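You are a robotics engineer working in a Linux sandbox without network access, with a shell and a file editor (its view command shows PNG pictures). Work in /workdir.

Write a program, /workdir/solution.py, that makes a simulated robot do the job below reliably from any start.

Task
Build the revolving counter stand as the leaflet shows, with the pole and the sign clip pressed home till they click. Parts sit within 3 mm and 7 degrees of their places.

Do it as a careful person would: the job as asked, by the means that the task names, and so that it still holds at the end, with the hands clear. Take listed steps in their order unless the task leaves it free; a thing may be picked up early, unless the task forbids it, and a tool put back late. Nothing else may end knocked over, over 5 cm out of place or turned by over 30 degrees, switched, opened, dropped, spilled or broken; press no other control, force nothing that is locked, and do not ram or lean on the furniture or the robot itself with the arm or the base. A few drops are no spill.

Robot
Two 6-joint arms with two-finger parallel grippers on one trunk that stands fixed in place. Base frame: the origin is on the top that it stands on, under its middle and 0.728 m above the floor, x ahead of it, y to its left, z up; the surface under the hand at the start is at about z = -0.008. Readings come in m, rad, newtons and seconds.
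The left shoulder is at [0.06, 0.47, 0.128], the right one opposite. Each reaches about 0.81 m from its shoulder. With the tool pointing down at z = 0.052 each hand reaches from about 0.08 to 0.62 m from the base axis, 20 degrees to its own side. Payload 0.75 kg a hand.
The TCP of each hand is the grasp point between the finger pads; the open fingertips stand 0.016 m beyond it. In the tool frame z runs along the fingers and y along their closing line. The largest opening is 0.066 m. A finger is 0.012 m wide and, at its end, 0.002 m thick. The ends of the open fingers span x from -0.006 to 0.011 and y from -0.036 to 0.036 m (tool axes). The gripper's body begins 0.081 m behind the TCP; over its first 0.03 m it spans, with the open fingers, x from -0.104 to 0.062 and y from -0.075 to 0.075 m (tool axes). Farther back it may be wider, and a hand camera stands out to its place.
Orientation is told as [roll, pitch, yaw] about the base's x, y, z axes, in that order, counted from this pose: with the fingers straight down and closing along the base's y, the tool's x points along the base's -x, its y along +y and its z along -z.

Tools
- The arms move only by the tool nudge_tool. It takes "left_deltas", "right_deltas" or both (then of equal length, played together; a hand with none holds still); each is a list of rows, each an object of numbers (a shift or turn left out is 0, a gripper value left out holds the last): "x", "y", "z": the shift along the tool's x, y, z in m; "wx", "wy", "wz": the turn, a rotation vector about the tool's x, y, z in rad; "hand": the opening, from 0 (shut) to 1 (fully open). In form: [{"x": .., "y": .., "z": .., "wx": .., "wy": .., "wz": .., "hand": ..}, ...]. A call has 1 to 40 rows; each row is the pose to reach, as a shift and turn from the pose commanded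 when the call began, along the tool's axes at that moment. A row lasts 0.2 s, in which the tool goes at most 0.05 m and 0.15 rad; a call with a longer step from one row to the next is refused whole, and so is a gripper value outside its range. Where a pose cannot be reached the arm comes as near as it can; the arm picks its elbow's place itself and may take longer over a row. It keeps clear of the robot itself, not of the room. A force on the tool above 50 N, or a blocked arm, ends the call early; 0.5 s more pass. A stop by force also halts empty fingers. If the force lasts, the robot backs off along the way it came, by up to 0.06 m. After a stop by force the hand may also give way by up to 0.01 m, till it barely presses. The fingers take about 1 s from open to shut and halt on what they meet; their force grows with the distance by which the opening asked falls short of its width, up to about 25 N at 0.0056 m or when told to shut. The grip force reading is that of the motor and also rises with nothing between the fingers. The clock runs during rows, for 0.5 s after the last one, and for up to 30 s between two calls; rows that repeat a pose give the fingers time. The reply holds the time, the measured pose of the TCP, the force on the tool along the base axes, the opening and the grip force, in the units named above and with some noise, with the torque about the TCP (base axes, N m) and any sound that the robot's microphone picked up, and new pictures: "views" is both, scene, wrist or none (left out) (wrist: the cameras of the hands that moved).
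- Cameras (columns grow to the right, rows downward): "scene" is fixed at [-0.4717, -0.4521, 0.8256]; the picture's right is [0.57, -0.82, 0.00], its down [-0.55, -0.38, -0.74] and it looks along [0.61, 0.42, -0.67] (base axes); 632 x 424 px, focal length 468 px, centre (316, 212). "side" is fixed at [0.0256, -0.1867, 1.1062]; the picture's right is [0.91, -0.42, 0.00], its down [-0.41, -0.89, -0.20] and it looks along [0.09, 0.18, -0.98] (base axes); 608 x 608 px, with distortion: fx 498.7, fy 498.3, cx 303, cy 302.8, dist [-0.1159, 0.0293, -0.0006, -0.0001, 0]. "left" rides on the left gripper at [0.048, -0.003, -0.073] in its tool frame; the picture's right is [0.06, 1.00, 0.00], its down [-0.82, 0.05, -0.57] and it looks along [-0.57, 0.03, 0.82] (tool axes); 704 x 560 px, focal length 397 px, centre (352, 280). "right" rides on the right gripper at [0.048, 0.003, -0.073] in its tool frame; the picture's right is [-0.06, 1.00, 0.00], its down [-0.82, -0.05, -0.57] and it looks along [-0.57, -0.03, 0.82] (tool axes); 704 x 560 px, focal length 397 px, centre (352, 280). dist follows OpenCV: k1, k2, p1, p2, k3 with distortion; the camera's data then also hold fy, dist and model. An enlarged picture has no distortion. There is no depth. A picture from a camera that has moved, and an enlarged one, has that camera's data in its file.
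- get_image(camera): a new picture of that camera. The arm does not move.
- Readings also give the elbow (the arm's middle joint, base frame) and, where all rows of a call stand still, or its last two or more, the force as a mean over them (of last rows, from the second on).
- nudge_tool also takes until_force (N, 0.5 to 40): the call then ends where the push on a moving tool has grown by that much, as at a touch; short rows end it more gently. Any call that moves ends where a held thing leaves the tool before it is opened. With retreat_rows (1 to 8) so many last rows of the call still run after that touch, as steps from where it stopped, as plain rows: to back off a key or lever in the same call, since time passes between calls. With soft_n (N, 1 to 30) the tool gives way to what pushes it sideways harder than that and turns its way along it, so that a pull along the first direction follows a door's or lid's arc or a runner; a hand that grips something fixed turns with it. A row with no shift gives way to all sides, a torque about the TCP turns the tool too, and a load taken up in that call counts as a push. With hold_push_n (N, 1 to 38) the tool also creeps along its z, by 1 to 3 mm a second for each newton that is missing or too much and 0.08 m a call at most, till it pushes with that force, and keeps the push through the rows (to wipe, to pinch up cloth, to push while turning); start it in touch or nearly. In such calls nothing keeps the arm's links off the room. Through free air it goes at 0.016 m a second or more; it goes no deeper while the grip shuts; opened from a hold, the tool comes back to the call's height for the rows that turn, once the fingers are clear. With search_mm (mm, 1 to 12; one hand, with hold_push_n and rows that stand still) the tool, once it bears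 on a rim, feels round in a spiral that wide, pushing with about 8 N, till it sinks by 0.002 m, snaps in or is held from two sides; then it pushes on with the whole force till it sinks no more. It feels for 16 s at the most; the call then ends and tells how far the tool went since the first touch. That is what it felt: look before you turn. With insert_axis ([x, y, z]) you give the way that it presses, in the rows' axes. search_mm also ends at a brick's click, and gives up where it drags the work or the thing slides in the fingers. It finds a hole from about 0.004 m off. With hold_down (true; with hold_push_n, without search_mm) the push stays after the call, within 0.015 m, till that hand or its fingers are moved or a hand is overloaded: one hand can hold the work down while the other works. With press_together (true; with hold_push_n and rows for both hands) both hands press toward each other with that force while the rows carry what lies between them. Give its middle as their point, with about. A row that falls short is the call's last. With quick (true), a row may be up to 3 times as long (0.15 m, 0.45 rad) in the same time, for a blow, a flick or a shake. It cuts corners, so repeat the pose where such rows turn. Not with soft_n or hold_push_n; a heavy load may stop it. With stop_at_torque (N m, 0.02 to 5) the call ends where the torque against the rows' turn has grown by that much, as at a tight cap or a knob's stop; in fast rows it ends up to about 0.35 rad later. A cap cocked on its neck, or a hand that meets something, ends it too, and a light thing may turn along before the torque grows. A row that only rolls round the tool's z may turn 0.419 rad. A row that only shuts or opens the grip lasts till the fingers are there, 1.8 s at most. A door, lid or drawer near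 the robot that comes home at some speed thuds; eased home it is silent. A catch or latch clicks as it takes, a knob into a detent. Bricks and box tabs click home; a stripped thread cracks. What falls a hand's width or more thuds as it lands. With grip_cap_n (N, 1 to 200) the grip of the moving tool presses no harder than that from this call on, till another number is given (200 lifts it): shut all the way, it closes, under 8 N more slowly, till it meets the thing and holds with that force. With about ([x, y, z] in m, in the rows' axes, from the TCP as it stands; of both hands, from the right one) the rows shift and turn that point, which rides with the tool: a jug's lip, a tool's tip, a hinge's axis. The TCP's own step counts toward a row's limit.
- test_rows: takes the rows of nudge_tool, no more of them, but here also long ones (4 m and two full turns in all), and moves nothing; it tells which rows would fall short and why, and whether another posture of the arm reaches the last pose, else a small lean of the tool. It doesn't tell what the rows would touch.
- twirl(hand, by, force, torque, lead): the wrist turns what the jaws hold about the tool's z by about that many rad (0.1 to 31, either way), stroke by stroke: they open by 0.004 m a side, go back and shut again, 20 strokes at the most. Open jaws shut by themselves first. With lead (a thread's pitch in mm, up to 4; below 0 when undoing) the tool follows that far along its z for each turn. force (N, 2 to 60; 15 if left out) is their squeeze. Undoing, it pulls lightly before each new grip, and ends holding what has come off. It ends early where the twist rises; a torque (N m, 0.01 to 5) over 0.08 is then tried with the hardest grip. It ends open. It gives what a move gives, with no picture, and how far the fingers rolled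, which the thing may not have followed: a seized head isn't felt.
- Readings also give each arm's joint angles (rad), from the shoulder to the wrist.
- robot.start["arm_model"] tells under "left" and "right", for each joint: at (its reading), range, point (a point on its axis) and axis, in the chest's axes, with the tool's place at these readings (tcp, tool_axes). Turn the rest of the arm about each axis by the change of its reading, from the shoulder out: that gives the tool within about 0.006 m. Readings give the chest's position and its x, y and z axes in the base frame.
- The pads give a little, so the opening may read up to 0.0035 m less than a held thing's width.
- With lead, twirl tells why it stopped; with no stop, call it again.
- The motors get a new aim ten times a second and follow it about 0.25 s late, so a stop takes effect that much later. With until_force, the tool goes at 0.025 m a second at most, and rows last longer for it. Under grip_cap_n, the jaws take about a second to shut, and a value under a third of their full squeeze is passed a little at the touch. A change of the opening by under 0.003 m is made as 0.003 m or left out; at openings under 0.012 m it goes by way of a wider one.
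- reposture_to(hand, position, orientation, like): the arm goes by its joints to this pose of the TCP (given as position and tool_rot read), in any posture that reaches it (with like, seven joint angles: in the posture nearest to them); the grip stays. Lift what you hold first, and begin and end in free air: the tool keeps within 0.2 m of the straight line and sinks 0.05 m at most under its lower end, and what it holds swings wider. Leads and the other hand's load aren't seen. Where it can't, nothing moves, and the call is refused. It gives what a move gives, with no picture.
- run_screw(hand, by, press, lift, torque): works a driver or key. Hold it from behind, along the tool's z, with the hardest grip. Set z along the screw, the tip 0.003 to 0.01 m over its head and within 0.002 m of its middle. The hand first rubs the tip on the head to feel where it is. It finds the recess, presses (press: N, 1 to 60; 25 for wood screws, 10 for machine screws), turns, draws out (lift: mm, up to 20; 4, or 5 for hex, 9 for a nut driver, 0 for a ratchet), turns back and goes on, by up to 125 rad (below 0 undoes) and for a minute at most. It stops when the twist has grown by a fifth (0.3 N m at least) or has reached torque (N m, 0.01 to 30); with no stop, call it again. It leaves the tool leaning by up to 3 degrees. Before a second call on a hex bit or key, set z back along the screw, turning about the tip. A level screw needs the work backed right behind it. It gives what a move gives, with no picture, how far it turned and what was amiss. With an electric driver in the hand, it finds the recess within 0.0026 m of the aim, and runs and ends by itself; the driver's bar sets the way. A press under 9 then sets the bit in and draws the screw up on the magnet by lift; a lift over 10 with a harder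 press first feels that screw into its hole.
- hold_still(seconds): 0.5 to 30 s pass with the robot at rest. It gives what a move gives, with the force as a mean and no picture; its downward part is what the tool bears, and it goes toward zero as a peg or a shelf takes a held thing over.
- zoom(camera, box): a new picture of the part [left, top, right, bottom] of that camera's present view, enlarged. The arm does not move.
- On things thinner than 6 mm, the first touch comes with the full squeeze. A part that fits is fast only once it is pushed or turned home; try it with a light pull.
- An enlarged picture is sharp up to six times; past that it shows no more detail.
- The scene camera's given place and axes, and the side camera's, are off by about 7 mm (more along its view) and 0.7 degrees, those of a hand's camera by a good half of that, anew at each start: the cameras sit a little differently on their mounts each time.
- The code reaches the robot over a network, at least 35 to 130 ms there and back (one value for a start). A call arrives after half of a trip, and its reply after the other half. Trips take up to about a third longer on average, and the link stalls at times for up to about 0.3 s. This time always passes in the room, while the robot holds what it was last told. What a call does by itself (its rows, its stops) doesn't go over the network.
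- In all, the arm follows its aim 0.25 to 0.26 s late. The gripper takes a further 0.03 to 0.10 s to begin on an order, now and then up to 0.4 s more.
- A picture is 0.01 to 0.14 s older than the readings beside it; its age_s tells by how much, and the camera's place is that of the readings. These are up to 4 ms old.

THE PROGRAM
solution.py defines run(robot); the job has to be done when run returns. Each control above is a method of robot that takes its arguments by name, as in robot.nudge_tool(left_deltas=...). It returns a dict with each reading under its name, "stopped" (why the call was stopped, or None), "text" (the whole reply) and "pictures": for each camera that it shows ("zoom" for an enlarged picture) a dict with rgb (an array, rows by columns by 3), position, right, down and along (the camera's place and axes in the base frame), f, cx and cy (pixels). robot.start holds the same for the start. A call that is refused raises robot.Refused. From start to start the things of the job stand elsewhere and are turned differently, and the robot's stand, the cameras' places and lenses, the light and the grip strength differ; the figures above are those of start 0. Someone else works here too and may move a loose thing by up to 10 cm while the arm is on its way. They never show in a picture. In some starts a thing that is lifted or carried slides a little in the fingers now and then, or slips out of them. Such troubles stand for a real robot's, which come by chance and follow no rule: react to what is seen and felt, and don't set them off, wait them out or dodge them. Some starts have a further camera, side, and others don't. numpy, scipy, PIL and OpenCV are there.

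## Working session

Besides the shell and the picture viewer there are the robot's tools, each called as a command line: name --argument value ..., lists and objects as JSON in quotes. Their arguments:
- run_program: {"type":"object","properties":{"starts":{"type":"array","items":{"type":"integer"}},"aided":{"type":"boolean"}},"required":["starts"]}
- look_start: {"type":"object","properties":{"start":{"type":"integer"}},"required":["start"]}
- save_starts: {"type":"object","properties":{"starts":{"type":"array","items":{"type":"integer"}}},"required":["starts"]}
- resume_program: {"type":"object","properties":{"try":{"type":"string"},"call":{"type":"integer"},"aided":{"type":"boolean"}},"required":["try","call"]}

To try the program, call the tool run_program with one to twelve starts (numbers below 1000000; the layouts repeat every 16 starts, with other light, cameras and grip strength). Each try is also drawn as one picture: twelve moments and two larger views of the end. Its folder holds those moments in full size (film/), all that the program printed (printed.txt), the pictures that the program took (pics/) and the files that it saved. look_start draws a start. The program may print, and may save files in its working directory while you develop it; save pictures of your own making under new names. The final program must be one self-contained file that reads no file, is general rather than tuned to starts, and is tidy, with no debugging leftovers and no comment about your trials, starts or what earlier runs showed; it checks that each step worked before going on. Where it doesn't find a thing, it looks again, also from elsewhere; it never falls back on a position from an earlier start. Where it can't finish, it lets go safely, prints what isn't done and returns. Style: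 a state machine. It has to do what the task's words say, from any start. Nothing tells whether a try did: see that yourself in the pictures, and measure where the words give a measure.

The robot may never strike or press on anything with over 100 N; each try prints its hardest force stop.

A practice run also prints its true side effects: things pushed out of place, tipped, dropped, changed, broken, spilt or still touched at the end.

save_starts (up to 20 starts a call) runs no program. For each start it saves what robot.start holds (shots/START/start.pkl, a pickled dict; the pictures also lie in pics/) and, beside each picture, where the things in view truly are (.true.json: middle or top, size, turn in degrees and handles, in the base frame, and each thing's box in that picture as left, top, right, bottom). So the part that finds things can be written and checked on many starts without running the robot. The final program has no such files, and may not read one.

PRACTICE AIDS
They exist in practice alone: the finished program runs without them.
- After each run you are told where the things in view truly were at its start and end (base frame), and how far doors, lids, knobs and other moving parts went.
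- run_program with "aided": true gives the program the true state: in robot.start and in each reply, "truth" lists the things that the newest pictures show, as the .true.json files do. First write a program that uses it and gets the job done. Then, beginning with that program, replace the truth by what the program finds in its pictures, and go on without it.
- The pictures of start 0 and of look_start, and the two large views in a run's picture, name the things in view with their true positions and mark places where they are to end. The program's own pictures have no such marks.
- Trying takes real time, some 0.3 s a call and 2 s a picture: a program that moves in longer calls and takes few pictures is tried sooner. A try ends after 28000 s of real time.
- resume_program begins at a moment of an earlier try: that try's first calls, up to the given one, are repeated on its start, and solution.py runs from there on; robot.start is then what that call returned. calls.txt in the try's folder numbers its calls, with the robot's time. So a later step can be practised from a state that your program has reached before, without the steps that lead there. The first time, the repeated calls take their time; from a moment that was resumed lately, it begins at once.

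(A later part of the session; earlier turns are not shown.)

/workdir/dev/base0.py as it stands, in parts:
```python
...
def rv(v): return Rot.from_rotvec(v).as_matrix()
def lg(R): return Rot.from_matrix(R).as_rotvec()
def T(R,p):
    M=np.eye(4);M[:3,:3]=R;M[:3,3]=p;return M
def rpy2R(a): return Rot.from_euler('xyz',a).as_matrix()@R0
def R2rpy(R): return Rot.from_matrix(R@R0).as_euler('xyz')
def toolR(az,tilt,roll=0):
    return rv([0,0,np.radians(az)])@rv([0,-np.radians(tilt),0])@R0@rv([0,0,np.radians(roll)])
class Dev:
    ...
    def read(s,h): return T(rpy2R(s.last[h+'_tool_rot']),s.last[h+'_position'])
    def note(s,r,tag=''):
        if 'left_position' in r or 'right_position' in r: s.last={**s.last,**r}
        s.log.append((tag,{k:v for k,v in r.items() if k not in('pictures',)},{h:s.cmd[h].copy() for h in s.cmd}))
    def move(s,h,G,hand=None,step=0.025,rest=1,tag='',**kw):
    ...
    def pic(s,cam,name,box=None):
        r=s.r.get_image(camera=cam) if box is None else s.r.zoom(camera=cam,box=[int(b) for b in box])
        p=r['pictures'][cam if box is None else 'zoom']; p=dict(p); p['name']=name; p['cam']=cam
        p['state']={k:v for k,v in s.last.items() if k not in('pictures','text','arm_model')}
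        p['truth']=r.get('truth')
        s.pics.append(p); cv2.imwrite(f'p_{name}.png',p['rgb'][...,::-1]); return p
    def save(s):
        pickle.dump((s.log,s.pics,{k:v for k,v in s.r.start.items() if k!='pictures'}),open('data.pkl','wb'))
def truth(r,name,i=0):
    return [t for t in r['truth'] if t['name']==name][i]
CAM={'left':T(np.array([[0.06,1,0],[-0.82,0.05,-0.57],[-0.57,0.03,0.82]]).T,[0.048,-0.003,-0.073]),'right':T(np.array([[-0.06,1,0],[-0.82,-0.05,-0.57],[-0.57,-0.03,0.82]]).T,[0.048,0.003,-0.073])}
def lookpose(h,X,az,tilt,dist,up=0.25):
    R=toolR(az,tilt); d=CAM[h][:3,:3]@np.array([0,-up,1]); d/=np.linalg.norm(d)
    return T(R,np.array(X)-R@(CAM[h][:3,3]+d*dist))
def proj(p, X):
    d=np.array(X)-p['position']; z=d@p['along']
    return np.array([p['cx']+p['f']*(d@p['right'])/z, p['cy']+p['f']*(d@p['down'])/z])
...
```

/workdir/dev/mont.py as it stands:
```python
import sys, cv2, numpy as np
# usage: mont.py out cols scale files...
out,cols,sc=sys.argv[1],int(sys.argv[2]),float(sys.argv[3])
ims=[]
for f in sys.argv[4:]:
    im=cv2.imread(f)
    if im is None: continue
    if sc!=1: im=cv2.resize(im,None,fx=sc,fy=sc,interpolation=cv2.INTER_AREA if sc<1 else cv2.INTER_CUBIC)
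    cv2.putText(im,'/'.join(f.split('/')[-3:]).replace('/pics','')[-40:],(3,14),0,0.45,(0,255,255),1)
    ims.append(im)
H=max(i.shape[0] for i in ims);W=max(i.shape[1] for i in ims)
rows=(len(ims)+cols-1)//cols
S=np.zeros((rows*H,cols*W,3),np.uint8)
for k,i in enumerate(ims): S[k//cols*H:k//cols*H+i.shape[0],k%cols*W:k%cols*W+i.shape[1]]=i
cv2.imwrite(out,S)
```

run_program --starts '[0]' --aided true

```text
start 0: the program ran to its end; ended at 47 s after 47 calls; force stops 0; side effects: spin pole is still touched; spin hook is still touched; picture: runs/005_start0/film.png
truly, at the start (base frame, m): cast stand foot middle [0.186, 0.063, 0.016], turned -113.0 degrees; bearing ring middle [0.041, 0.188, -0.002], turned -108.0 degrees; hook hub middle [0.092, 0.336, 0.005], turned -42.0 degrees; display hook middle [0.087, -0.149, 0.016], turned -1.0 degrees; display hook middle [0.086, -0.194, 0.016], turned -1.0 degrees; display hook middle [0.085, -0.24, 0.016], turned -1.0 degrees; display hook middle [0.084, -0.285, 0.016], turned -1.0 degrees; sign card middle [0.244, -0.26, 0.028], turned -91.0 degrees; stand pole middle [0.266, 0.249, 0.115], turned -91.0 degrees; sign clip middle [0.164, -0.162, 0.01], turned -83.0 degrees; leaflet middle [0.423, -0.351, 0.134], turned -101.0 degrees; carton of carded spares middle [0.552, 0.533, 0.042], turned -95.0 degrees
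truly, at the end (base frame, m): cast stand foot middle [0.186, 0.063, 0.016], turned -113.0 degrees; bearing ring middle [0.041, 0.188, -0.002], turned -108.0 degrees; hook hub middle [0.092, 0.336, 0.005], turned -42.0 degrees; display hook middle [0.236, -0.099, 0.188], turned 0.0 degrees; display hook middle [0.086, -0.194, 0.016], turned -1.0 degrees; display hook middle [0.085, -0.24, 0.016], turned -1.0 degrees; display hook middle [0.084, -0.285, 0.016], turned -1.0 degrees; sign card middle [0.244, -0.26, 0.028], turned -91.0 degrees; stand pole middle [0.269, 0.249, 0.188], turned -91.0 degrees; sign clip middle [0.164, -0.162, 0.01], turned -83.0 degrees; leaflet middle [0.423, -0.351, 0.134], turned -101.0 degrees
left  goal [0.2  0.12 0.3 ] err mm [-0.2  1.9 -2.6] deg [0.4  0.1  0.41] F [-4.7, 12.3, -9.3] w 0.0123 q [1.189, 0.091, 0.0, 1.223, 0.0, 1.834, 0.148] 
right  goal [ 0.2 -0.1  0.2] err mm [-1.9 -5.2  2.8] deg [-0.4   0.12 -0.33] F [-4.9, -13.6, -5.2] w 0.0661 q [1.21, 0.11, 0.0, 1.518, 0.0, 1.52, -0.356] 
right  goal [ 0.2  -0.03  0.1 ] err mm [-1.8 -0.9  7.2] deg [ 0.21 -0.12  0.46] F [0.3, 2.1, 6.4] w 0.0661 q [1.133, 0.082, 0.0, 2.107, 0.983, 0.375, -1.276] 
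right  goal [ 0.2  -0.03  0.28] err mm [ -0.5  -0.6 -11.7] deg [-1.91  0.66  0.31] F [-0.8, 0.7, -8.6] w 0.0661 q [1.133, -0.08, 0.0, 1.71, 0.408, 0.855, -0.604] 
right  goal [ 0.15 -0.2   0.2 ] err mm [1.1 0.9 1.1] deg [-0.69  0.11  0.13] F [5.2, 12.5, 2.8] w 0.0661 q [1.248, -0.229, 0.0, 1.909, -0.002, 1.473, -0.325] 
left  goal [0.266 0.249 0.282] err mm [ 1.4 -3.2 -7.2] deg [ 1.46  1.05 -0.1 ] F [9.5, -11.4, 7.0] w 0.0123 q [0.827, -0.147, 0.0, 1.581, -0.003, 1.74, 0.04] 
right  goal [ 0.05  -0.149  0.104] err mm [ 1.1 -2.3  7.1] deg [ 0.23 -0.17  0.23] F [1.0, -1.9, 3.8] w 0.036 q [1.6, -0.054, 0.0, 2.035, -0.003, 1.157, 1.599] 
right  goal [ 0.05  -0.149  0.064] err mm [ 0.9 -1.2  7.4] deg [ 0.11 -0.17  0.23] F [0.4, 2.9, 7.2] w 0.036 q [1.6, 0.012, 0.0, 2.105, -0.003, 1.021, 1.599] 
right + goal [ 0.0493 -0.148   0.0581] err mm [ 1.4 -1.4  6.9] deg [ 0.21 -0.31  0.3 ] F [1.2, 2.2, 6.6] w 0.036 q [1.602, 0.028, 0.0, 2.112, -0.003, 1.0, 1.602] 
right + goal [ 0.0487 -0.1477  0.0573] err mm [ 1.8 -1.8  6.9] deg [ 0.3  -0.45  0.39] F [1.0, 2.4, 6.2] w 0.036 q [1.604, 0.028, 0.0, 2.114, -0.003, 0.997, 1.602] 
   left over [ 0.5 -0.5  0.2]
right  goal [ 0.05  -0.149  0.034] err mm [ 0.3 -0.9  7. ] deg [ 0.23 -0.17  0.11] F [-1.0, 2.1, 6.6] w 0.036 q [1.604, 0.073, 0.0, 2.15, -0.003, 0.915, 1.602] 
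right + goal [ 0.0498 -0.1483  0.0284] err mm [ 0.4 -1.2  6.8] deg [ 0.3  -0.31  0.21] F [0.4, 2.6, 6.7] w 0.036 q [1.604, 0.087, 0.0, 2.155, -0.003, 0.897, 1.602] 
right + goal [ 0.0496 -0.1479  0.0274] err mm [ 0.7 -1.4  6.5] deg [ 0.39 -0.45  0.3 ] F [1.0, 1.0, 6.3] w 0.036 q [1.604, 0.091, 0.0, 2.155, -0.003, 0.894, 1.602] 
   left over [ 0.3 -0.3 -0.1]
grip 0.0161 24.8 None 41.8
right  goal [ 0.0496 -0.1479  0.0874] err mm [ 0.3 -6.2 -5.8] deg [-1.79 -0.45  0.3 ] F [-1.5, -0.3, -9.6] w 0.0161 q [1.604, 0.007, 0.0, 2.073, -0.002, 1.098, 1.602] 
right  goal [ 0.2 -0.1  0.2] err mm [-2.8 -4.   2.8] deg [-0.23 -0.12  0.29] F [-5.1, -14.4, -6.7] w 0.0161 q [1.213, 0.11, 0.0, 1.518, -0.002, 1.515, 1.208]
```

```bash
cd /workdir; cut -c1-210 runs/005_start0/printed.txt; cd runs/005_start0; python3 ../../dev/mont.py ../../dev/m.png 5 0.56 p_*.png
```

```text
right  goal [ 0.2  -0.25  0.28] err mm [2.3 1.5 1.7] deg [-0.6   0.34 -0.13] F [7.1, 9.6, 6.7] w 0.0661 q [1.0, -0.295, 0.0, 1.702, 0.0, 1.747, -0.045] 
left  goal [0.266 0.249 0.292] err mm [ 4.4 -3.2 -6.1] deg [0.73 0.57 0.71] F [10.3, -9.3, 6.3] w 0.0661 q [0.817, -0.147, 0.0, 1.543, 0.0, 1.761, 0.044] 
left  goal [0.266 0.249 0.262] err mm [ 2.  -2.4 -6.3] deg [1.25 0.85 0.31] F [11.4, -9.7, 8.2] w 0.0661 q [0.824, -0.159, 0.0, 1.656, -0.003, 1.67, 0.044] 
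left + goal [0.2644 0.2509 0.267 ] err mm [ 1.3 -2.8 -6.8] deg [1.25 1.09 0.04] F [7.4, -9.8, 4.4] w 0.0661 q [0.824, -0.178, 0.0, 1.662, 0.002, 1.665, 0.033] 
left + goal [0.2646 0.2516 0.2685] err mm [ 1.3 -3.2 -8. ] deg [ 1.52  1.33 -0.13] F [5.4, -7.0, 0.8] w 0.0661 q [0.824, -0.18, 0.0, 1.662, 0.0, 1.665, 0.033] 
   left over [-0.1 -0.6 -1.5]
left  goal [0.266 0.249 0.202] err mm [-0.2 -0.1  2.9] deg [ 0.16 -0.   -0.03] F [1.0, -1.8, 5.0] w 0.0661 q [0.824, -0.183, 0.0, 1.852, -0.002, 1.475, 0.037] 
left + goal [0.2662 0.2491 0.1997] err mm [-0.6 -0.3  2.7] deg [ 0.21 -0.08 -0.06] F [0.6, -2.5, 6.4] w 0.0661 q [0.824, -0.183, 0.0, 1.861, -0.002, 1.466, 0.037] 
left + goal [0.2665 0.2492 0.1994] err mm [-0.4 -0.8  2.8] deg [ 0.11 -0.31 -0.03] F [-0.5, -2.0, 6.7] w 0.0661 q [0.822, -0.183, 0.0, 1.861, -0.002, 1.463, 0.037] 
   left over [ 0.1 -0.6  0.2]
grip 0.0123 25.0 None 13.6
left  goal [0.2665 0.2492 0.2594] err mm [-1.7  0.4 -5.7] deg [ 0.56  0.46 -0.15] F [-4.7, 4.5, -9.3] w 0.0123 q [0.82, -0.183, 0.0, 1.688, 0.002, 1.648, 0.033] 
left  goal [0.2  0.12 0.3 ] err mm [-0.2  1.9 -2.6] deg [0.4  0.1  0.41] F [-4.7, 12.3, -9.3] w 0.0123 q [1.189, 0.091, 0.0, 1.223, 0.0, 1.834, 0.148] 
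right  goal [ 0.2 -0.1  0.2] err mm [-1.9 -5.2  2.8] deg [-0.4   0.12 -0.33] F [-4.9, -13.6, -5.2] w 0.0661 q [1.21, 0.11, 0.0, 1.518, 0.0, 1.52, -0.356] 
right  goal [ 0.2  -0.03  0.1 ] err mm [-1.8 -0.9  7.2] deg [ 0.21 -0.12  0.46] F [0.3, 2.1, 6.4] w 0.0661 q [1.133, 0.082, 0.0, 2.107, 0.983, 0.375, -1.276] 
right  goal [ 0.2  -0.03  0.28] err mm [ -0.5  -0.6 -11.7] deg [-1.91  0.66  0.31] F [-0.8, 0.7, -8.6] w 0.0661 q [1.133, -0.08, 0.0, 1.71, 0.408, 0.855, -0.604] 
right  goal [ 0.15 -0.2   0.2 ] err mm [1.1 0.9 1.1] deg [-0.69  0.11  0.13] F [5.2, 12.5, 2.8] w 0.0661 q [1.248, -0.229, 0.0, 1.909, -0.002, 1.473, -0.325] 
left  goal [0.266 0.249 0.282] err mm [ 1.4 -3.2 -7.2] deg [ 1.46  1.05 -0.1 ] F [9.5, -11.4, 7.0] w 0.0123 q [0.827, -0.147, 0.0, 1.581, -0.003, 1.74, 0.04] 
right  goal [ 0.05  -0.149  0.104] err mm [ 1.1 -2.3  7.1] deg [ 0.23 -0.17  0.23] F [1.0, -1.9, 3.8] w 0.036 q [1.6, -0.054, 0.0, 2.035, -0.003, 1.157, 1.599] 
right  goal [ 0.05  -0.149  0.064] err mm [ 0.9 -1.2  7.4] deg [ 0.11 -0.17  0.23] F [0.4, 2.9, 7.2] w 0.036 q [1.6, 0.012, 0.0, 2.105, -0.003, 1.021, 1.599] 
right + goal [ 0.0493 -0.148   0.0581] err mm [ 1.4 -1.4  6.9] deg [ 0.21 -0.31  0.3 ] F [1.2, 2.2, 6.6] w 0.036 q [1.602, 0.028, 0.0, 2.112, -0.003, 1.0, 1.602] 
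right + goal [ 0.0487 -0.1477  0.0573] err mm [ 1.8 -1.8  6.9] deg [ 0.3  -0.45  0.39] F [1.0, 2.4, 6.2] w 0.036 q [1.604, 0.028, 0.0, 2.114, -0.003, 0.997, 1.602] 
   left over [ 0.5 -0.5  0.2]
right  goal [ 0.05  -0.149  0.034] err mm [ 0.3 -0.9  7. ] deg [ 0.23 -0.17  0.11] F [-1.0, 2.1, 6.6] w 0.036 q [1.604, 0.073, 0.0, 2.15, -0.003, 0.915, 1.602] 
right + goal [ 0.0498 -0.1483  0.0284] err mm [ 0.4 -1.2  6.8] deg [ 0.3  -0.31  0.21] F [0.4, 2.6, 6.7] w 0.036 q [1.604, 0.087, 0.0, 2.155, -0.003, 0.897, 1.602] 
right + goal [ 0.0496 -0.1479  0.0274] err mm [ 0.7 -1.4  6.5] deg [ 0.39 -0.45  0.3 ] F [1.0, 1.0, 6.3] w 0.036 q [1.604, 0.091, 0.0, 2.155, -0.003, 0.894, 1.602] 
   left over [ 0.3 -0.3 -0.1]
grip 0.0161 24.8 None 41.8
right  goal [ 0.0496 -0.1479  0.0874] err mm [ 0.3 -6.2 -5.8] deg [-1.79 -0.45  0.3 ] F [-1.5, -0.3, -9.6] w 0.0161 q [1.604, 0.007, 0.0, 2.073, -0.002, 1.098, 1.602] 
right  goal [ 0.2 -0.1  0.2] err mm [-2.8 -4.   2.8] deg [-0.23 -0.12  0.29] F [-5.1, -14.4, -6.7] w 0.0161 q [1.213, 0.11, 0.0, 1.518, -0.002, 1.515, 1.208] 
```

View /workdir/dev/m.png

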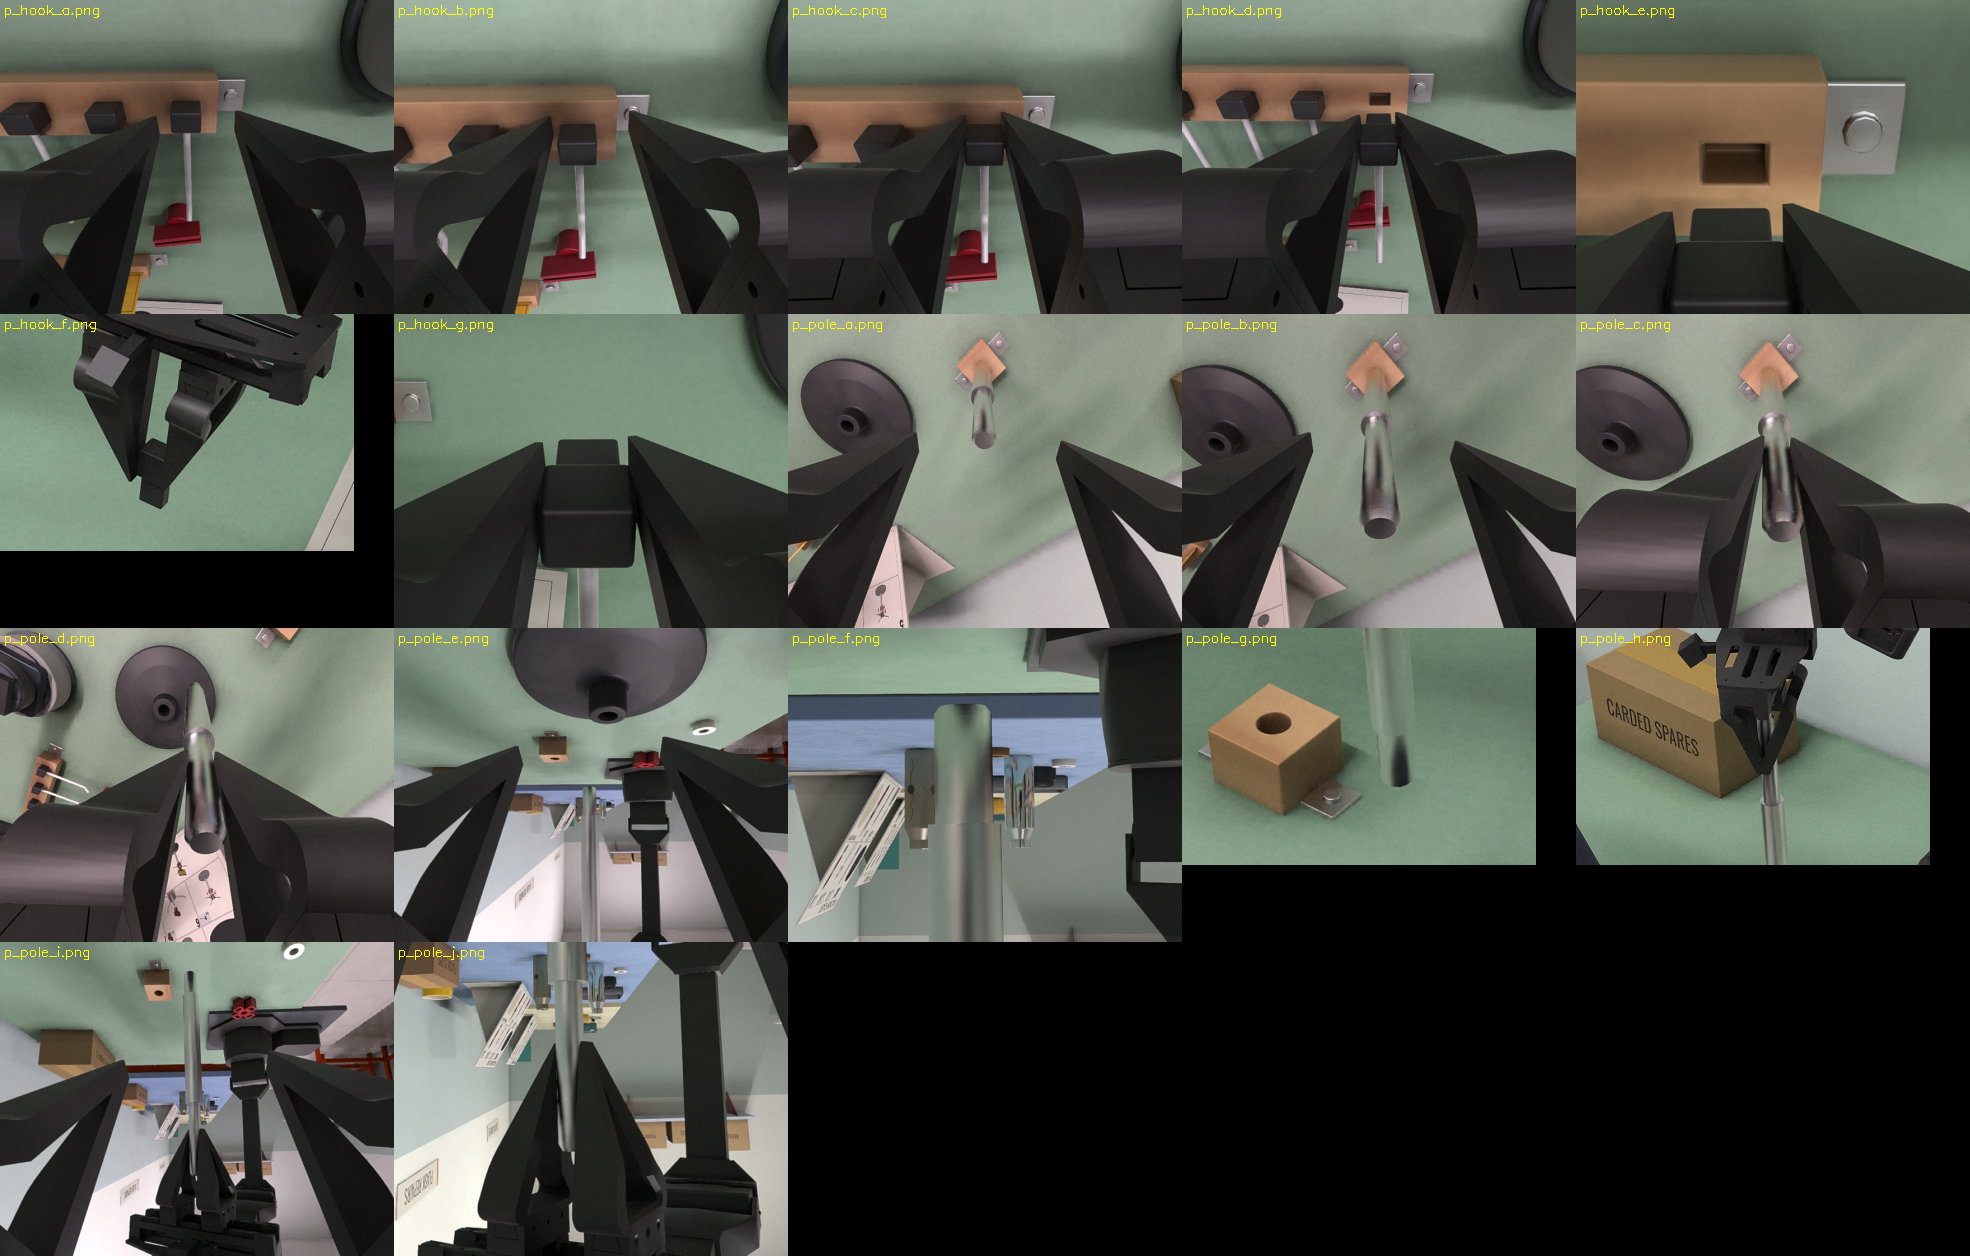

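```bash
cd /workdir; cat > dev/kin.py <<'E'
import numpy as np
from base0 import *
class Kin:
    def __init__(s,start,h):
        m=start['arm_model'][h]; idx=[0,1,3,4,5,6]
        s.at=np.array(m['at'])[idx]; s.range=np.array(m['range'])[idx]
        o=np.array(start['chest position'])*[0,0,1]
        s.pt=np.array(m['point'])[idx]+o; s.ax=np.array(m['axis'])[idx]; s.ax/=np.linalg.norm(s.ax,axis=1)[:,None]
        U,_,V=np.linalg.svd(np.array(m['tool_axes']).T)
        s.T0=T(U@V,np.array(m['tcp'])+o)
    def fk(s,q,full=False):
        M=np.eye(4); A=[];P=[]
        for a,p,d in zip(s.ax,s.pt,q-s.at):
            A.append(M[:3,:3]@a);P.append(M[:3,:3]@p+M[:3,3])
            R=rv(a*d); M=M@T(R,p-R@p)
        M=M@s.T0
        if not full: return M
        A=np.array(A);P=np.array(P)
        return M,np.vstack([np.cross(A,M[:3,3]-P).T,A.T]),P
    def ik(s,G,q):
        q=np.array(q,float)
        for i in range(30):
            M,J,_=s.fk(q,True); e=np.r_[G[:3,3]-M[:3,3],lg(G[:3,:3]@M[:3,:3].T)]
            if abs(e).max()<1e-7:break
            dq=np.linalg.solve(J.T@J+1e-8*np.eye(6),J.T@e); q+=dq*min(1,0.4/abs(dq).max())
        return q
E
cd dev; cat > a1.py <<'E'
from kin import *
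for run in ['005_start0']:
  log,pics,start=pickle.load(open(f'../runs/{run}/data.pkl','rb'))
  for h in ['left','right']:
    k=Kin(start,h); qp=k.at; cp=None
    print(h); 
    for j in range(6):
        M,J,P=k.fk(np.zeros(6),True)
    print('zero pose',M,P,J[3:].T)
    for tag,r,cmd in log:
        if cp is not None and np.allclose(cp,cmd[h]): continue
        cp=cmd[h]
        q=np.array(r[h+'_joint angles'])[[0,1,3,4,5,6]]
        M=T(rpy2R(r[h+'_tool_rot']),r[h+'_position']); qr=k.ik(M,q); qc=k.ik(cmd[h],q)
        _,J,_=k.fk(qr,True); tau=-J.T@np.r_[r[h+'_contact_force'],r[h+'_wrist_torque']]
        print('dq',((qr-qp)*1e3).round(0),'lag',((qc-qr)*1e3).round(1),'tau',tau.round(2), 'ik-q',abs(qr-q).max().round(4))
        qp=qr
E
python3 a1.py
```

```text
left
zero pose [[ 1.      0.0006 -0.0007  0.1195]
 [-0.0006  1.      0.      0.47  ]
 [ 0.0007 -0.      1.      0.9279]
 [ 0.      0.      0.      1.    ]] [[0.06   0.47   0.0799]
 [0.06   0.47   0.1279]
 [0.1195 0.47   0.428 ]
 [0.1196 0.47   0.628 ]
 [0.1196 0.47   0.728 ]
 [0.1196 0.4701 0.8329]] [[ 0.      0.     -1.    ]
 [-0.0001  1.      0.    ]
 [-0.0001  1.      0.    ]
 [-0.      0.     -1.    ]
 [-0.0001  1.     -0.    ]
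 [-0.0001 -0.     -1.    ]]
dq [-0. -0. -0. -1. -0.  0.] lag [-1.  -4.6 -1.8  2.6 -1.8 -2.5] tau [ 0.1   0.38  1.95 -0.03  0.73  0.04] ik-q 0.0011
dq [ 169.  -32.   29.    1.   11. -606.] lag [  2.5 -24.4   4.6   1.3   3.7  -9.6] tau [ 0.38  0.11  4.24  0.33  3.1  -0.03] ik-q 0.0016
dq [  6. -13. 115.  -3. -92.  -2.] lag [ -3.1 -25.6   4.9   3.9  -5.5  -8.1] tau [ 0.54  0.22  4.68  0.29  2.55 -0.01] ik-q 0.0016
dq [ -2. -19.   5.   6.  -4. -10.] lag [ -3.9 -26.3   3.6   1.1  -6.2  -4.5] tau [-0.31 -0.52  3.2  -0.14  2.2  -0.06] ik-q 0.0022
dq [ 0. -0. -1. -2.  1. -0.] lag [ -5.1 -31.    4.5   1.2  -8.8  -2.8] tau [-0.22 -0.84  1.85 -0.29  1.84 -0.02] ik-q 0.0031
dq [   1.   -5.  190.   -2. -192.    4.] lag [ -2.   -0.2   9.9   1.9 -11.8  -1.6] tau [-0.15  0.98  1.57 -0.09  0.02  0.  ] ik-q 0.0015
dq [  1.  -1.   9.  -0. -10.   1.] lag [ -4.3   0.4   8.7   3.6 -10.8  -3.6] tau [-0.34  1.39  2.05 -0.2   0.07 -0.04] ik-q 0.0012
dq [-0. -0.  1. -0. -5.  1.] lag [-6.3  1.3  8.2  5.3 -7.3 -6.3] tau [-0.51  1.56  1.89 -0.24 -0.15 -0.01] ik-q 0.0015
dq [  -3.    1. -172.    5.  187.   -5.] lag [ -3.8  -2.2 -16.7   0.8   6.3  -1.1] tau [-0.04 -1.62 -3.57 -0.13 -0.91 -0.07] ik-q 0.0006
dq [ 369.  274. -464.   -3.  186.  115.] lag [  0.9   4.  -14.2   1.    3.   -6.1] tau [ 0.02 -1.27 -4.33 -0.09 -2.63  0.06] ik-q 0.002
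dq [-363. -239.  357.   -3.  -94. -110.] lag [ -6.3 -27.7   4.1   3.8  -7.5  -4. ] tau [-0.2  -0.45  3.97 -0.03  2.5  -0.03] ik-q 0.0018
right
zero pose [[ 1.     -0.0009 -0.0007  0.1195]
 [ 0.0009  1.      0.     -0.47  ]
 [ 0.0007 -0.      1.      0.9277]
 [ 0.      0.      0.      1.    ]] [[ 0.06   -0.47    0.0799]
 [ 0.06   -0.47    0.1279]
 [ 0.1196 -0.47    0.428 ]
 [ 0.1196 -0.47    0.6279]
 [ 0.1196 -0.47    0.7279]
 [ 0.1196 -0.47    0.8326]] [[ 0.      0.      1.    ]
 [-0.      1.      0.    ]
 [-0.      1.      0.    ]
 [ 0.     -0.      1.    ]
 [-0.0001  1.      0.    ]
 [ 0.     -0.      1.    ]]
dq [  50. -870. 1007.   -1. -141. -992.] lag [  3.9 -16.7  20.6   0.5 -15.8   1.8] tau [ 0.28  0.05  3.88  0.24  2.48 -0.07] ik-q 0.001
dq [ 209.  405. -183.   -0. -226. -311.] lag [ -0.1  14.3  -9.5   0.6 -12.1  -6. ] tau [ 0.12 -1.1  -4.83 -0.07 -3.03 -0.03] ik-q 0.0017
dq [  -76.   -27.   590.   985. -1148.  -921.] lag [ -0.8  18.4   2.6  33.6 -13.9 -31. ] tau [-0.49  2.73  2.79 -0.3   0.01  0.1 ] ik-q 0.0012
dq [  -1. -163. -397. -575.  483.  673.] lag [ -0.2 -16.2  -5.7   4.5 -14.1  -1. ] tau [-0.3  -3.63 -3.23  0.26 -0.59 -0.07] ik-q 0.0018
dq [ 115. -148.  198. -411.  617.  278.] lag [  1.3 -11.4  14.6   1.9 -15.2   3.3] tau [0.22 0.21 4.37 0.11 3.09 0.05] ik-q 0.0009
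dq [ 353.  174.  128.   -0. -318. 1922.] lag [  1.3  19.5   3.1   3.4 -18.7   3.9] tau [ 0.27  1.13  0.38  0.21 -0.43  0.03] ik-q 0.0023
dq [   0.   67.   68.   -0. -134.    1.] lag [  0.8  18.4   6.    3.6 -22.4   2.9] tau [0.1  2.05 2.45 0.13 0.16 0.05] ik-q 0.0014
dq [  1.  14.   7.  -0. -22.   3.] lag [  0.9  19.3   2.9   6.6 -18.7   2.4] tau [0.34 1.84 2.04 0.24 0.02 0.07] ik-q 0.0018
dq [ 1.  1.  2. -0. -3.  1.] lag [  0.4  21.4   0.1   9.5 -16.6   1.9] tau [0.28 1.71 1.99 0.21 0.05 0.06] ik-q 0.0019
dq [  1.  44.  37.  -0. -83.   1.] lag [ -1.1  19.9   2.6   4.  -18.6  -1.5] tau [-0.25  1.91  2.   -0.15  0.04 -0.05] ik-q 0.0012
dq [  0.  15.   4.   0. -17.   0.] lag [ -2.2  21.3  -0.2   7.2 -16.1  -3.1] tau [0.12 1.98 2.16 0.13 0.11 0.03] ik-q 0.0009
dq [-0.  3.  1. -0. -4. -0.] lag [ -2.9  22.   -2.6  10.3 -12.8  -4.3] tau [ 0.29  1.65  1.39  0.22 -0.27  0.04] ik-q 0.0013
dq [  1. -84. -82.   2. 204.  -0.] lag [ -3.9  -9.9 -10.5   7.7 -11.   -2.4] tau [-0.47 -2.64 -2.12 -0.19  0.43 -0.01] ik-q 0.0011
dq [-390.  103. -556.   -1.  420. -394.] lag [-4.8 14.5 -9.7  3.3 -7.8  0.1] tau [ 0.16 -1.02 -4.86 -0.06 -2.59 -0.05] ik-q 0.0021
```

```bash
cd /workdir; cat >> dev/base0.py <<'E'
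def repost(d,h,G,tag='',**kw):
    r=d.r.reposture_to(hand=h,position=[float(v) for v in G[:3,3]],orientation=[float(v) for v in R2rpy(G[:3,:3])],**kw)
    d.cmd[h]=G.copy(); d.note(r,tag); M=d.read(h)
    print(h,'repost',((M[:3,3]-G[:3,3])*1e3).round(1),np.degrees(lg(M[:3,:3]@G[:3,:3].T)).round(2),r['stopped'],r['time'])
    return r
def campose(d,h):
    M=d.read(h)@CAM[h]
    return dict(position=M[:3,3],right=M[:3,0],down=M[:3,1],along=M[:3,2],f=397.1,cx=352,cy=280)
def look2(d,h,name,X,rad,full=True):
    if full: d.pic(h,name)
    p=campose(d,h); u=proj(p,X); r=p['f']*rad/((np.array(X)-p['position'])@p['along'])
    d.pic(h,name+'z',[max(0,u[0]-r),max(0,u[1]-r),min(704,u[0]+r),min(560,u[1]+r)])
E
cat > dev/e3.py <<'E'
def run(robot):
    d=Dev(robot); s=robot.start
    foot=np.array(truth(s,'cast stand foot')['centre']); pole=np.array(truth(s,'stand pole')['centre'])
    ring=np.array(truth(s,'bearing ring')['centre']); hub=np.array(truth(s,'hook hub')['centre'])
    clip=np.array(truth(s,'sign clip')['centre']); card=np.array(truth(s,'sign card')['centre']); hook=np.array(truth(s,'display hook',1)['centre'])
    L,R='left','right'
    def safe(h,G,name,X,rad):
        up=d.cmd[h].copy(); up[2,3]=max(up[2,3],0.13); d.move(h,up)
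        up=G.copy(); up[2,3]=max(up[2,3],0.13); d.move(h,up)
        r=d.move(h,G)
        if r['stopped']: d.cmd[h]=d.read(h)
        look2(d,h,name,X,rad)
    r=repost(d,R,T(toolR(60,0),[0.2,-0.25,0.28])); print(r['text'])
    repost(d,L,T(toolR(-60,0),[0.15,0.3,0.33]))
    d.move(L,T(toolR(-90,0),[0.06,0.25,0.3]))
    d.move(L,T(toolR(-90,0),[0.06,0.22,0.15]))
    for i,(az,ti,di) in enumerate([(-90,-20,0.15),(-90,0,0.13),(-130,10,0.14),(-180,20,0.15)]):
        safe(L,lookpose(L,ring,az,ti,di,0.35),f'ring{i}',ring,0.03)
    for i,(az,ti,di) in enumerate([(-130,-20,0.16),(-90,-15,0.15),(-170,10,0.16),(-200,25,0.17),(-30,0,0.15)]):
        safe(L,lookpose(L,hub,az,ti,di,0.35),f'hub{i}',hub,0.045)
    for i,(az,ti,di) in enumerate([(-75,-20,0.24),(-75,0,0.24),(-75,30,0.26)]):
        safe(L,lookpose(L,foot,az,ti,di,0.25),f'foot{i}',foot+[0,0,0.015],0.04)
    d.move(L,T(toolR(-90,0),[0.06,0.25,0.2]))
    for i,(az,ti,di) in enumerate([(90,-20,0.16),(90,10,0.15),(130,25,0.17),(10,10,0.15),(170,10,0.15)]):
        safe(R,lookpose(R,clip,az,ti,di,0.35),f'clip{i}',clip,0.04)
    for i,(az,ti,di) in enumerate([(180,25,0.19),(180,0,0.19),(130,0,0.19),(90,-15,0.19),(45,0,0.19),(0,0,0.19)]):
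        safe(R,lookpose(R,hook,az,ti,di,0.3),f'hook{i}',hook,0.06)
    for i,(az,ti,di) in enumerate([(0,10,0.22),(40,0,0.21),(80,-10,0.21)]):
        safe(R,lookpose(R,card,az,ti,di,0.3),f'card{i}',card,0.07)
    d.move(R,T(toolR(90,0),[0.15,-0.2,0.2]))
    for w in [1,0.6,0.3,0]:
        r=robot.nudge_tool(left_deltas=[{'hand':w}],right_deltas=[{'hand':w}]); d.note(r)
        d.pic(L,f'fl{w}'); d.pic(R,f'fr{w}')
    d.save()
E
cat dev/base0.py dev/e3.py > solution.py
```

```text
(no output)
```

run_program --starts '[0]' --aided true

```text
start 0: the program ran to its end; ended at 150 s after 148 calls; force stops 0; side effects: none; picture: runs/006_start0/film.png
truly, at the start (base frame, m): cast stand foot middle [0.186, 0.063, 0.016], turned -113.0 degrees; bearing ring middle [0.041, 0.188, -0.002], turned -108.0 degrees; hook hub middle [0.092, 0.336, 0.005], turned -42.0 degrees; display hook middle [0.087, -0.149, 0.016], turned -1.0 degrees; display hook middle [0.086, -0.194, 0.016], turned -1.0 degrees; display hook middle [0.085, -0.24, 0.016], turned -1.0 degrees; display hook middle [0.084, -0.285, 0.016], turned -1.0 degrees; sign card middle [0.244, -0.26, 0.028], turned -91.0 degrees; stand pole middle [0.266, 0.249, 0.115], turned -91.0 degrees; sign clip middle [0.164, -0.162, 0.01], turned -83.0 degrees; leaflet middle [0.423, -0.351, 0.134], turned -101.0 degrees; carton of carded spares middle [0.552, 0.533, 0.042], turned -95.0 degrees
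truly, at the end (base frame, m): cast stand foot middle [0.186, 0.063, 0.016], turned -113.0 degrees; bearing ring middle [0.041, 0.188, -0.002], turned -108.0 degrees; hook hub middle [0.092, 0.336, 0.005], turned -42.0 degrees; display hook middle [0.087, -0.149, 0.016], turned -1.0 degrees; display hook middle [0.086, -0.194, 0.016], turned -1.0 degrees; display hook middle [0.085, -0.24, 0.016], turned -1.0 degrees; display hook middle [0.084, -0.285, 0.016], turned -1.0 degrees; sign card middle [0.244, -0.26, 0.028], turned -91.0 degrees; stand pole middle [0.266, 0.249, 0.115], turned -91.0 degrees; sign clip middle [0.164, -0.162, 0.01], turned -83.0 degrees; leaflet middle [0.423, -0.351, 0.134], turned -101.0 degrees
477, -0.075] 
right  goal [ 0.0784 -0.202   0.13  ] err mm [ 0.2 -0.3 -6.3] deg [-1.62  0.08  0.1 ] F [2.4, 13.0, 2.7] w 0.0661 q [1.501, -0.211, 0.0, 2.159, 0.0, 1.223, 0.714] 
right  goal [ 0.0784 -0.202   0.1236] err mm [ 0.1 -0.9 -4.4] deg [-1.26  0.12  0.1 ] F [1.8, 10.2, 3.9] w 0.0661 q [1.501, -0.211, 0.0, 2.176, 0.0, 1.199, 0.714] 
right  goal [ 0.0784 -0.202   0.13  ] err mm [ -0.2  -3.2 -10.3] deg [-1.99  0.12 -0.01] F [0.4, 0.6, -9.8] w 0.0661 q [1.501, -0.213, 0.0, 2.175, 0.0, 1.215, 0.714] 
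right  goal [ 0.075  -0.1943  0.13  ] err mm [ 0.3 -3.5 -3.8] deg [-0.8   0.17  0.23] F [0.1, -10.9, -4.3] w 0.0661 q [1.513, -0.209, 0.0, 2.149, 0.003, 1.216, 1.506] 
right  goal [ 0.075  -0.1943  0.1236] err mm [ 0.5 -0.1  0.1] deg [-0.29  0.11  0.11] F [0.3, 1.6, 6.7] w 0.0661 q [1.513, -0.202, 0.0, 2.15, 0.003, 1.199, 1.51] 
right  goal [ 0.075  -0.1943  0.13  ] err mm [ 0.3 -3.2 -6.2] deg [-1.09  0.23  0.12] F [-0.3, -6.6, -7.1] w 0.0661 q [1.513, -0.202, 0.0, 2.15, 0.003, 1.213, 1.51] 
right  goal [ 0.2003 -0.2598  0.1585] err mm [-1.6  0.1 -5.3] deg [-1.07  0.89 -0.18] F [2.6, 10.3, 3.0] w 0.0661 q [1.107, -0.36, 0.0, 2.199, -0.157, 1.251, 1.152] 
right  goal [ 0.2003 -0.2598  0.1585] err mm [-1.4  0.  -5.3] deg [-1.07  0.89 -0.18] F [2.5, 9.6, 1.4] w 0.0661 q [1.105, -0.36, 0.0, 2.199, -0.157, 1.251, 1.152] 
right  goal [ 0.2003 -0.2598  0.1585] err mm [-1.4  0.  -5.3] deg [-1.07  0.89 -0.18] F [2.7, 9.8, 1.8] w 0.0661 q [1.105, -0.36, 0.0, 2.199, -0.157, 1.251, 1.152] 
right  goal [ 0.2308 -0.2711  0.1546] err mm [-1.4 -2.5 -3.6] deg [-0.35  0.23 -0.06] F [-8.9, -6.6, -6.4] w 0.0661 q [0.859, -0.288, 0.0, 2.135, 0.0, 1.302, 0.162] 
right  goal [ 0.2308 -0.2711  0.1546] err mm [-1.4 -2.5 -3.6] deg [-0.35  0.23 -0.06] F [-6.6, -7.6, -6.1] w 0.0661 q [0.859, -0.288, 0.0, 2.135, 0.0, 1.302, 0.162] 
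right  goal [ 0.2308 -0.2711  0.1546] err mm [-1.4 -2.5 -3.6] deg [-0.35  0.23 -0.06] F [-7.1, -7.8, -4.7] w 0.0661 q [0.859, -0.288, 0.0, 2.135, 0.0, 1.302, 0.162] 
right  goal [ 0.2448 -0.2551  0.1557] err mm [-1.2 -2.7 -3.6] deg [-0.24  0.44 -0.66] F [-6.3, -9.9, -5.3] w 0.0661 q [0.911, -0.115, 0.0, 1.97, -0.077, 1.45, -0.459] 
right  goal [ 0.2448 -0.2551  0.1557] err mm [-0.9 -2.8 -3.5] deg [-0.37  0.35 -0.64] F [-6.3, -10.1, -5.2] w 0.0661 q [0.911, -0.113, 0.0, 1.97, -0.079, 1.45, -0.461] 
right  goal [ 0.15 -0.2   0.2 ] err mm [  1.3  -2.  -12. ] deg [-2.23  0.75 -0.23] F [1.8, -0.1, -7.7] w 0.0661 q [1.243, -0.213, 0.0, 1.939, 0.0, 1.457, -0.325]
```

```bash
cd /workdir; head -24 runs/006_start0/printed.txt | cut -c1-200 | grep -v -e elbow -e chest -e width -e torque -e _force; grep -i -e stop -e short runs/006_start0/printed.txt | cut -c150-; cd runs/006_start0; python3 ../../dev/mont.py ../../dev/m.png 6 0.46 p_*z.png
```

```text
right repost [ 2.   2.8 -5.3] [-1.24  0.72 -0.53] None 2.0
time: 2.0
left_position: [0.3144, 0.2775, 0.2845]
left_tool_rot: [0.007, 0.005, 0.002]
left_joint angles: [0.649, -0.113, 0.0, 1.511, -0.002, 1.752, 0.649]
right_position: [0.202, -0.2472, 0.2747]
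right_tool_rot: [0.0, 0.025, 1.038]
right_joint angles: [1.004, -0.286, 0.0, 1.717, -0.002, 1.737, -0.035]
left repost [ 3.2 -4.7 -3.8] [0.75 0.31 0.58] None 3.3
left  goal [0.06 0.25 0.3 ] err mm [1.2 1.7 0.8] deg [0.   0.   0.22] F [2.0, 0.7, 7.6] w 0.0661 q [1.566, -0.433, 0.0, 1.749, 0.0, 1.826, -0.003] 
left  goal [0.06 0.22 0.15] err mm [0.5 0.8 1. ] deg [0.06 0.   0.05] F [0.6, 0.4, 5.9] w 0.0661 q [1.569, -0.325, 0.0, 2.168, 0.0, 1.3, -0.003] 
left  goal [0.06 0.22 0.15] err mm [0.5 0.8 0.9] deg [0.06 0.   0.05] F [0.8, 0.2, 7.5] w 0.0661 q [1.569, -0.325, 0.0, 2.168, 0.0, 1.3, -0.003] 
```

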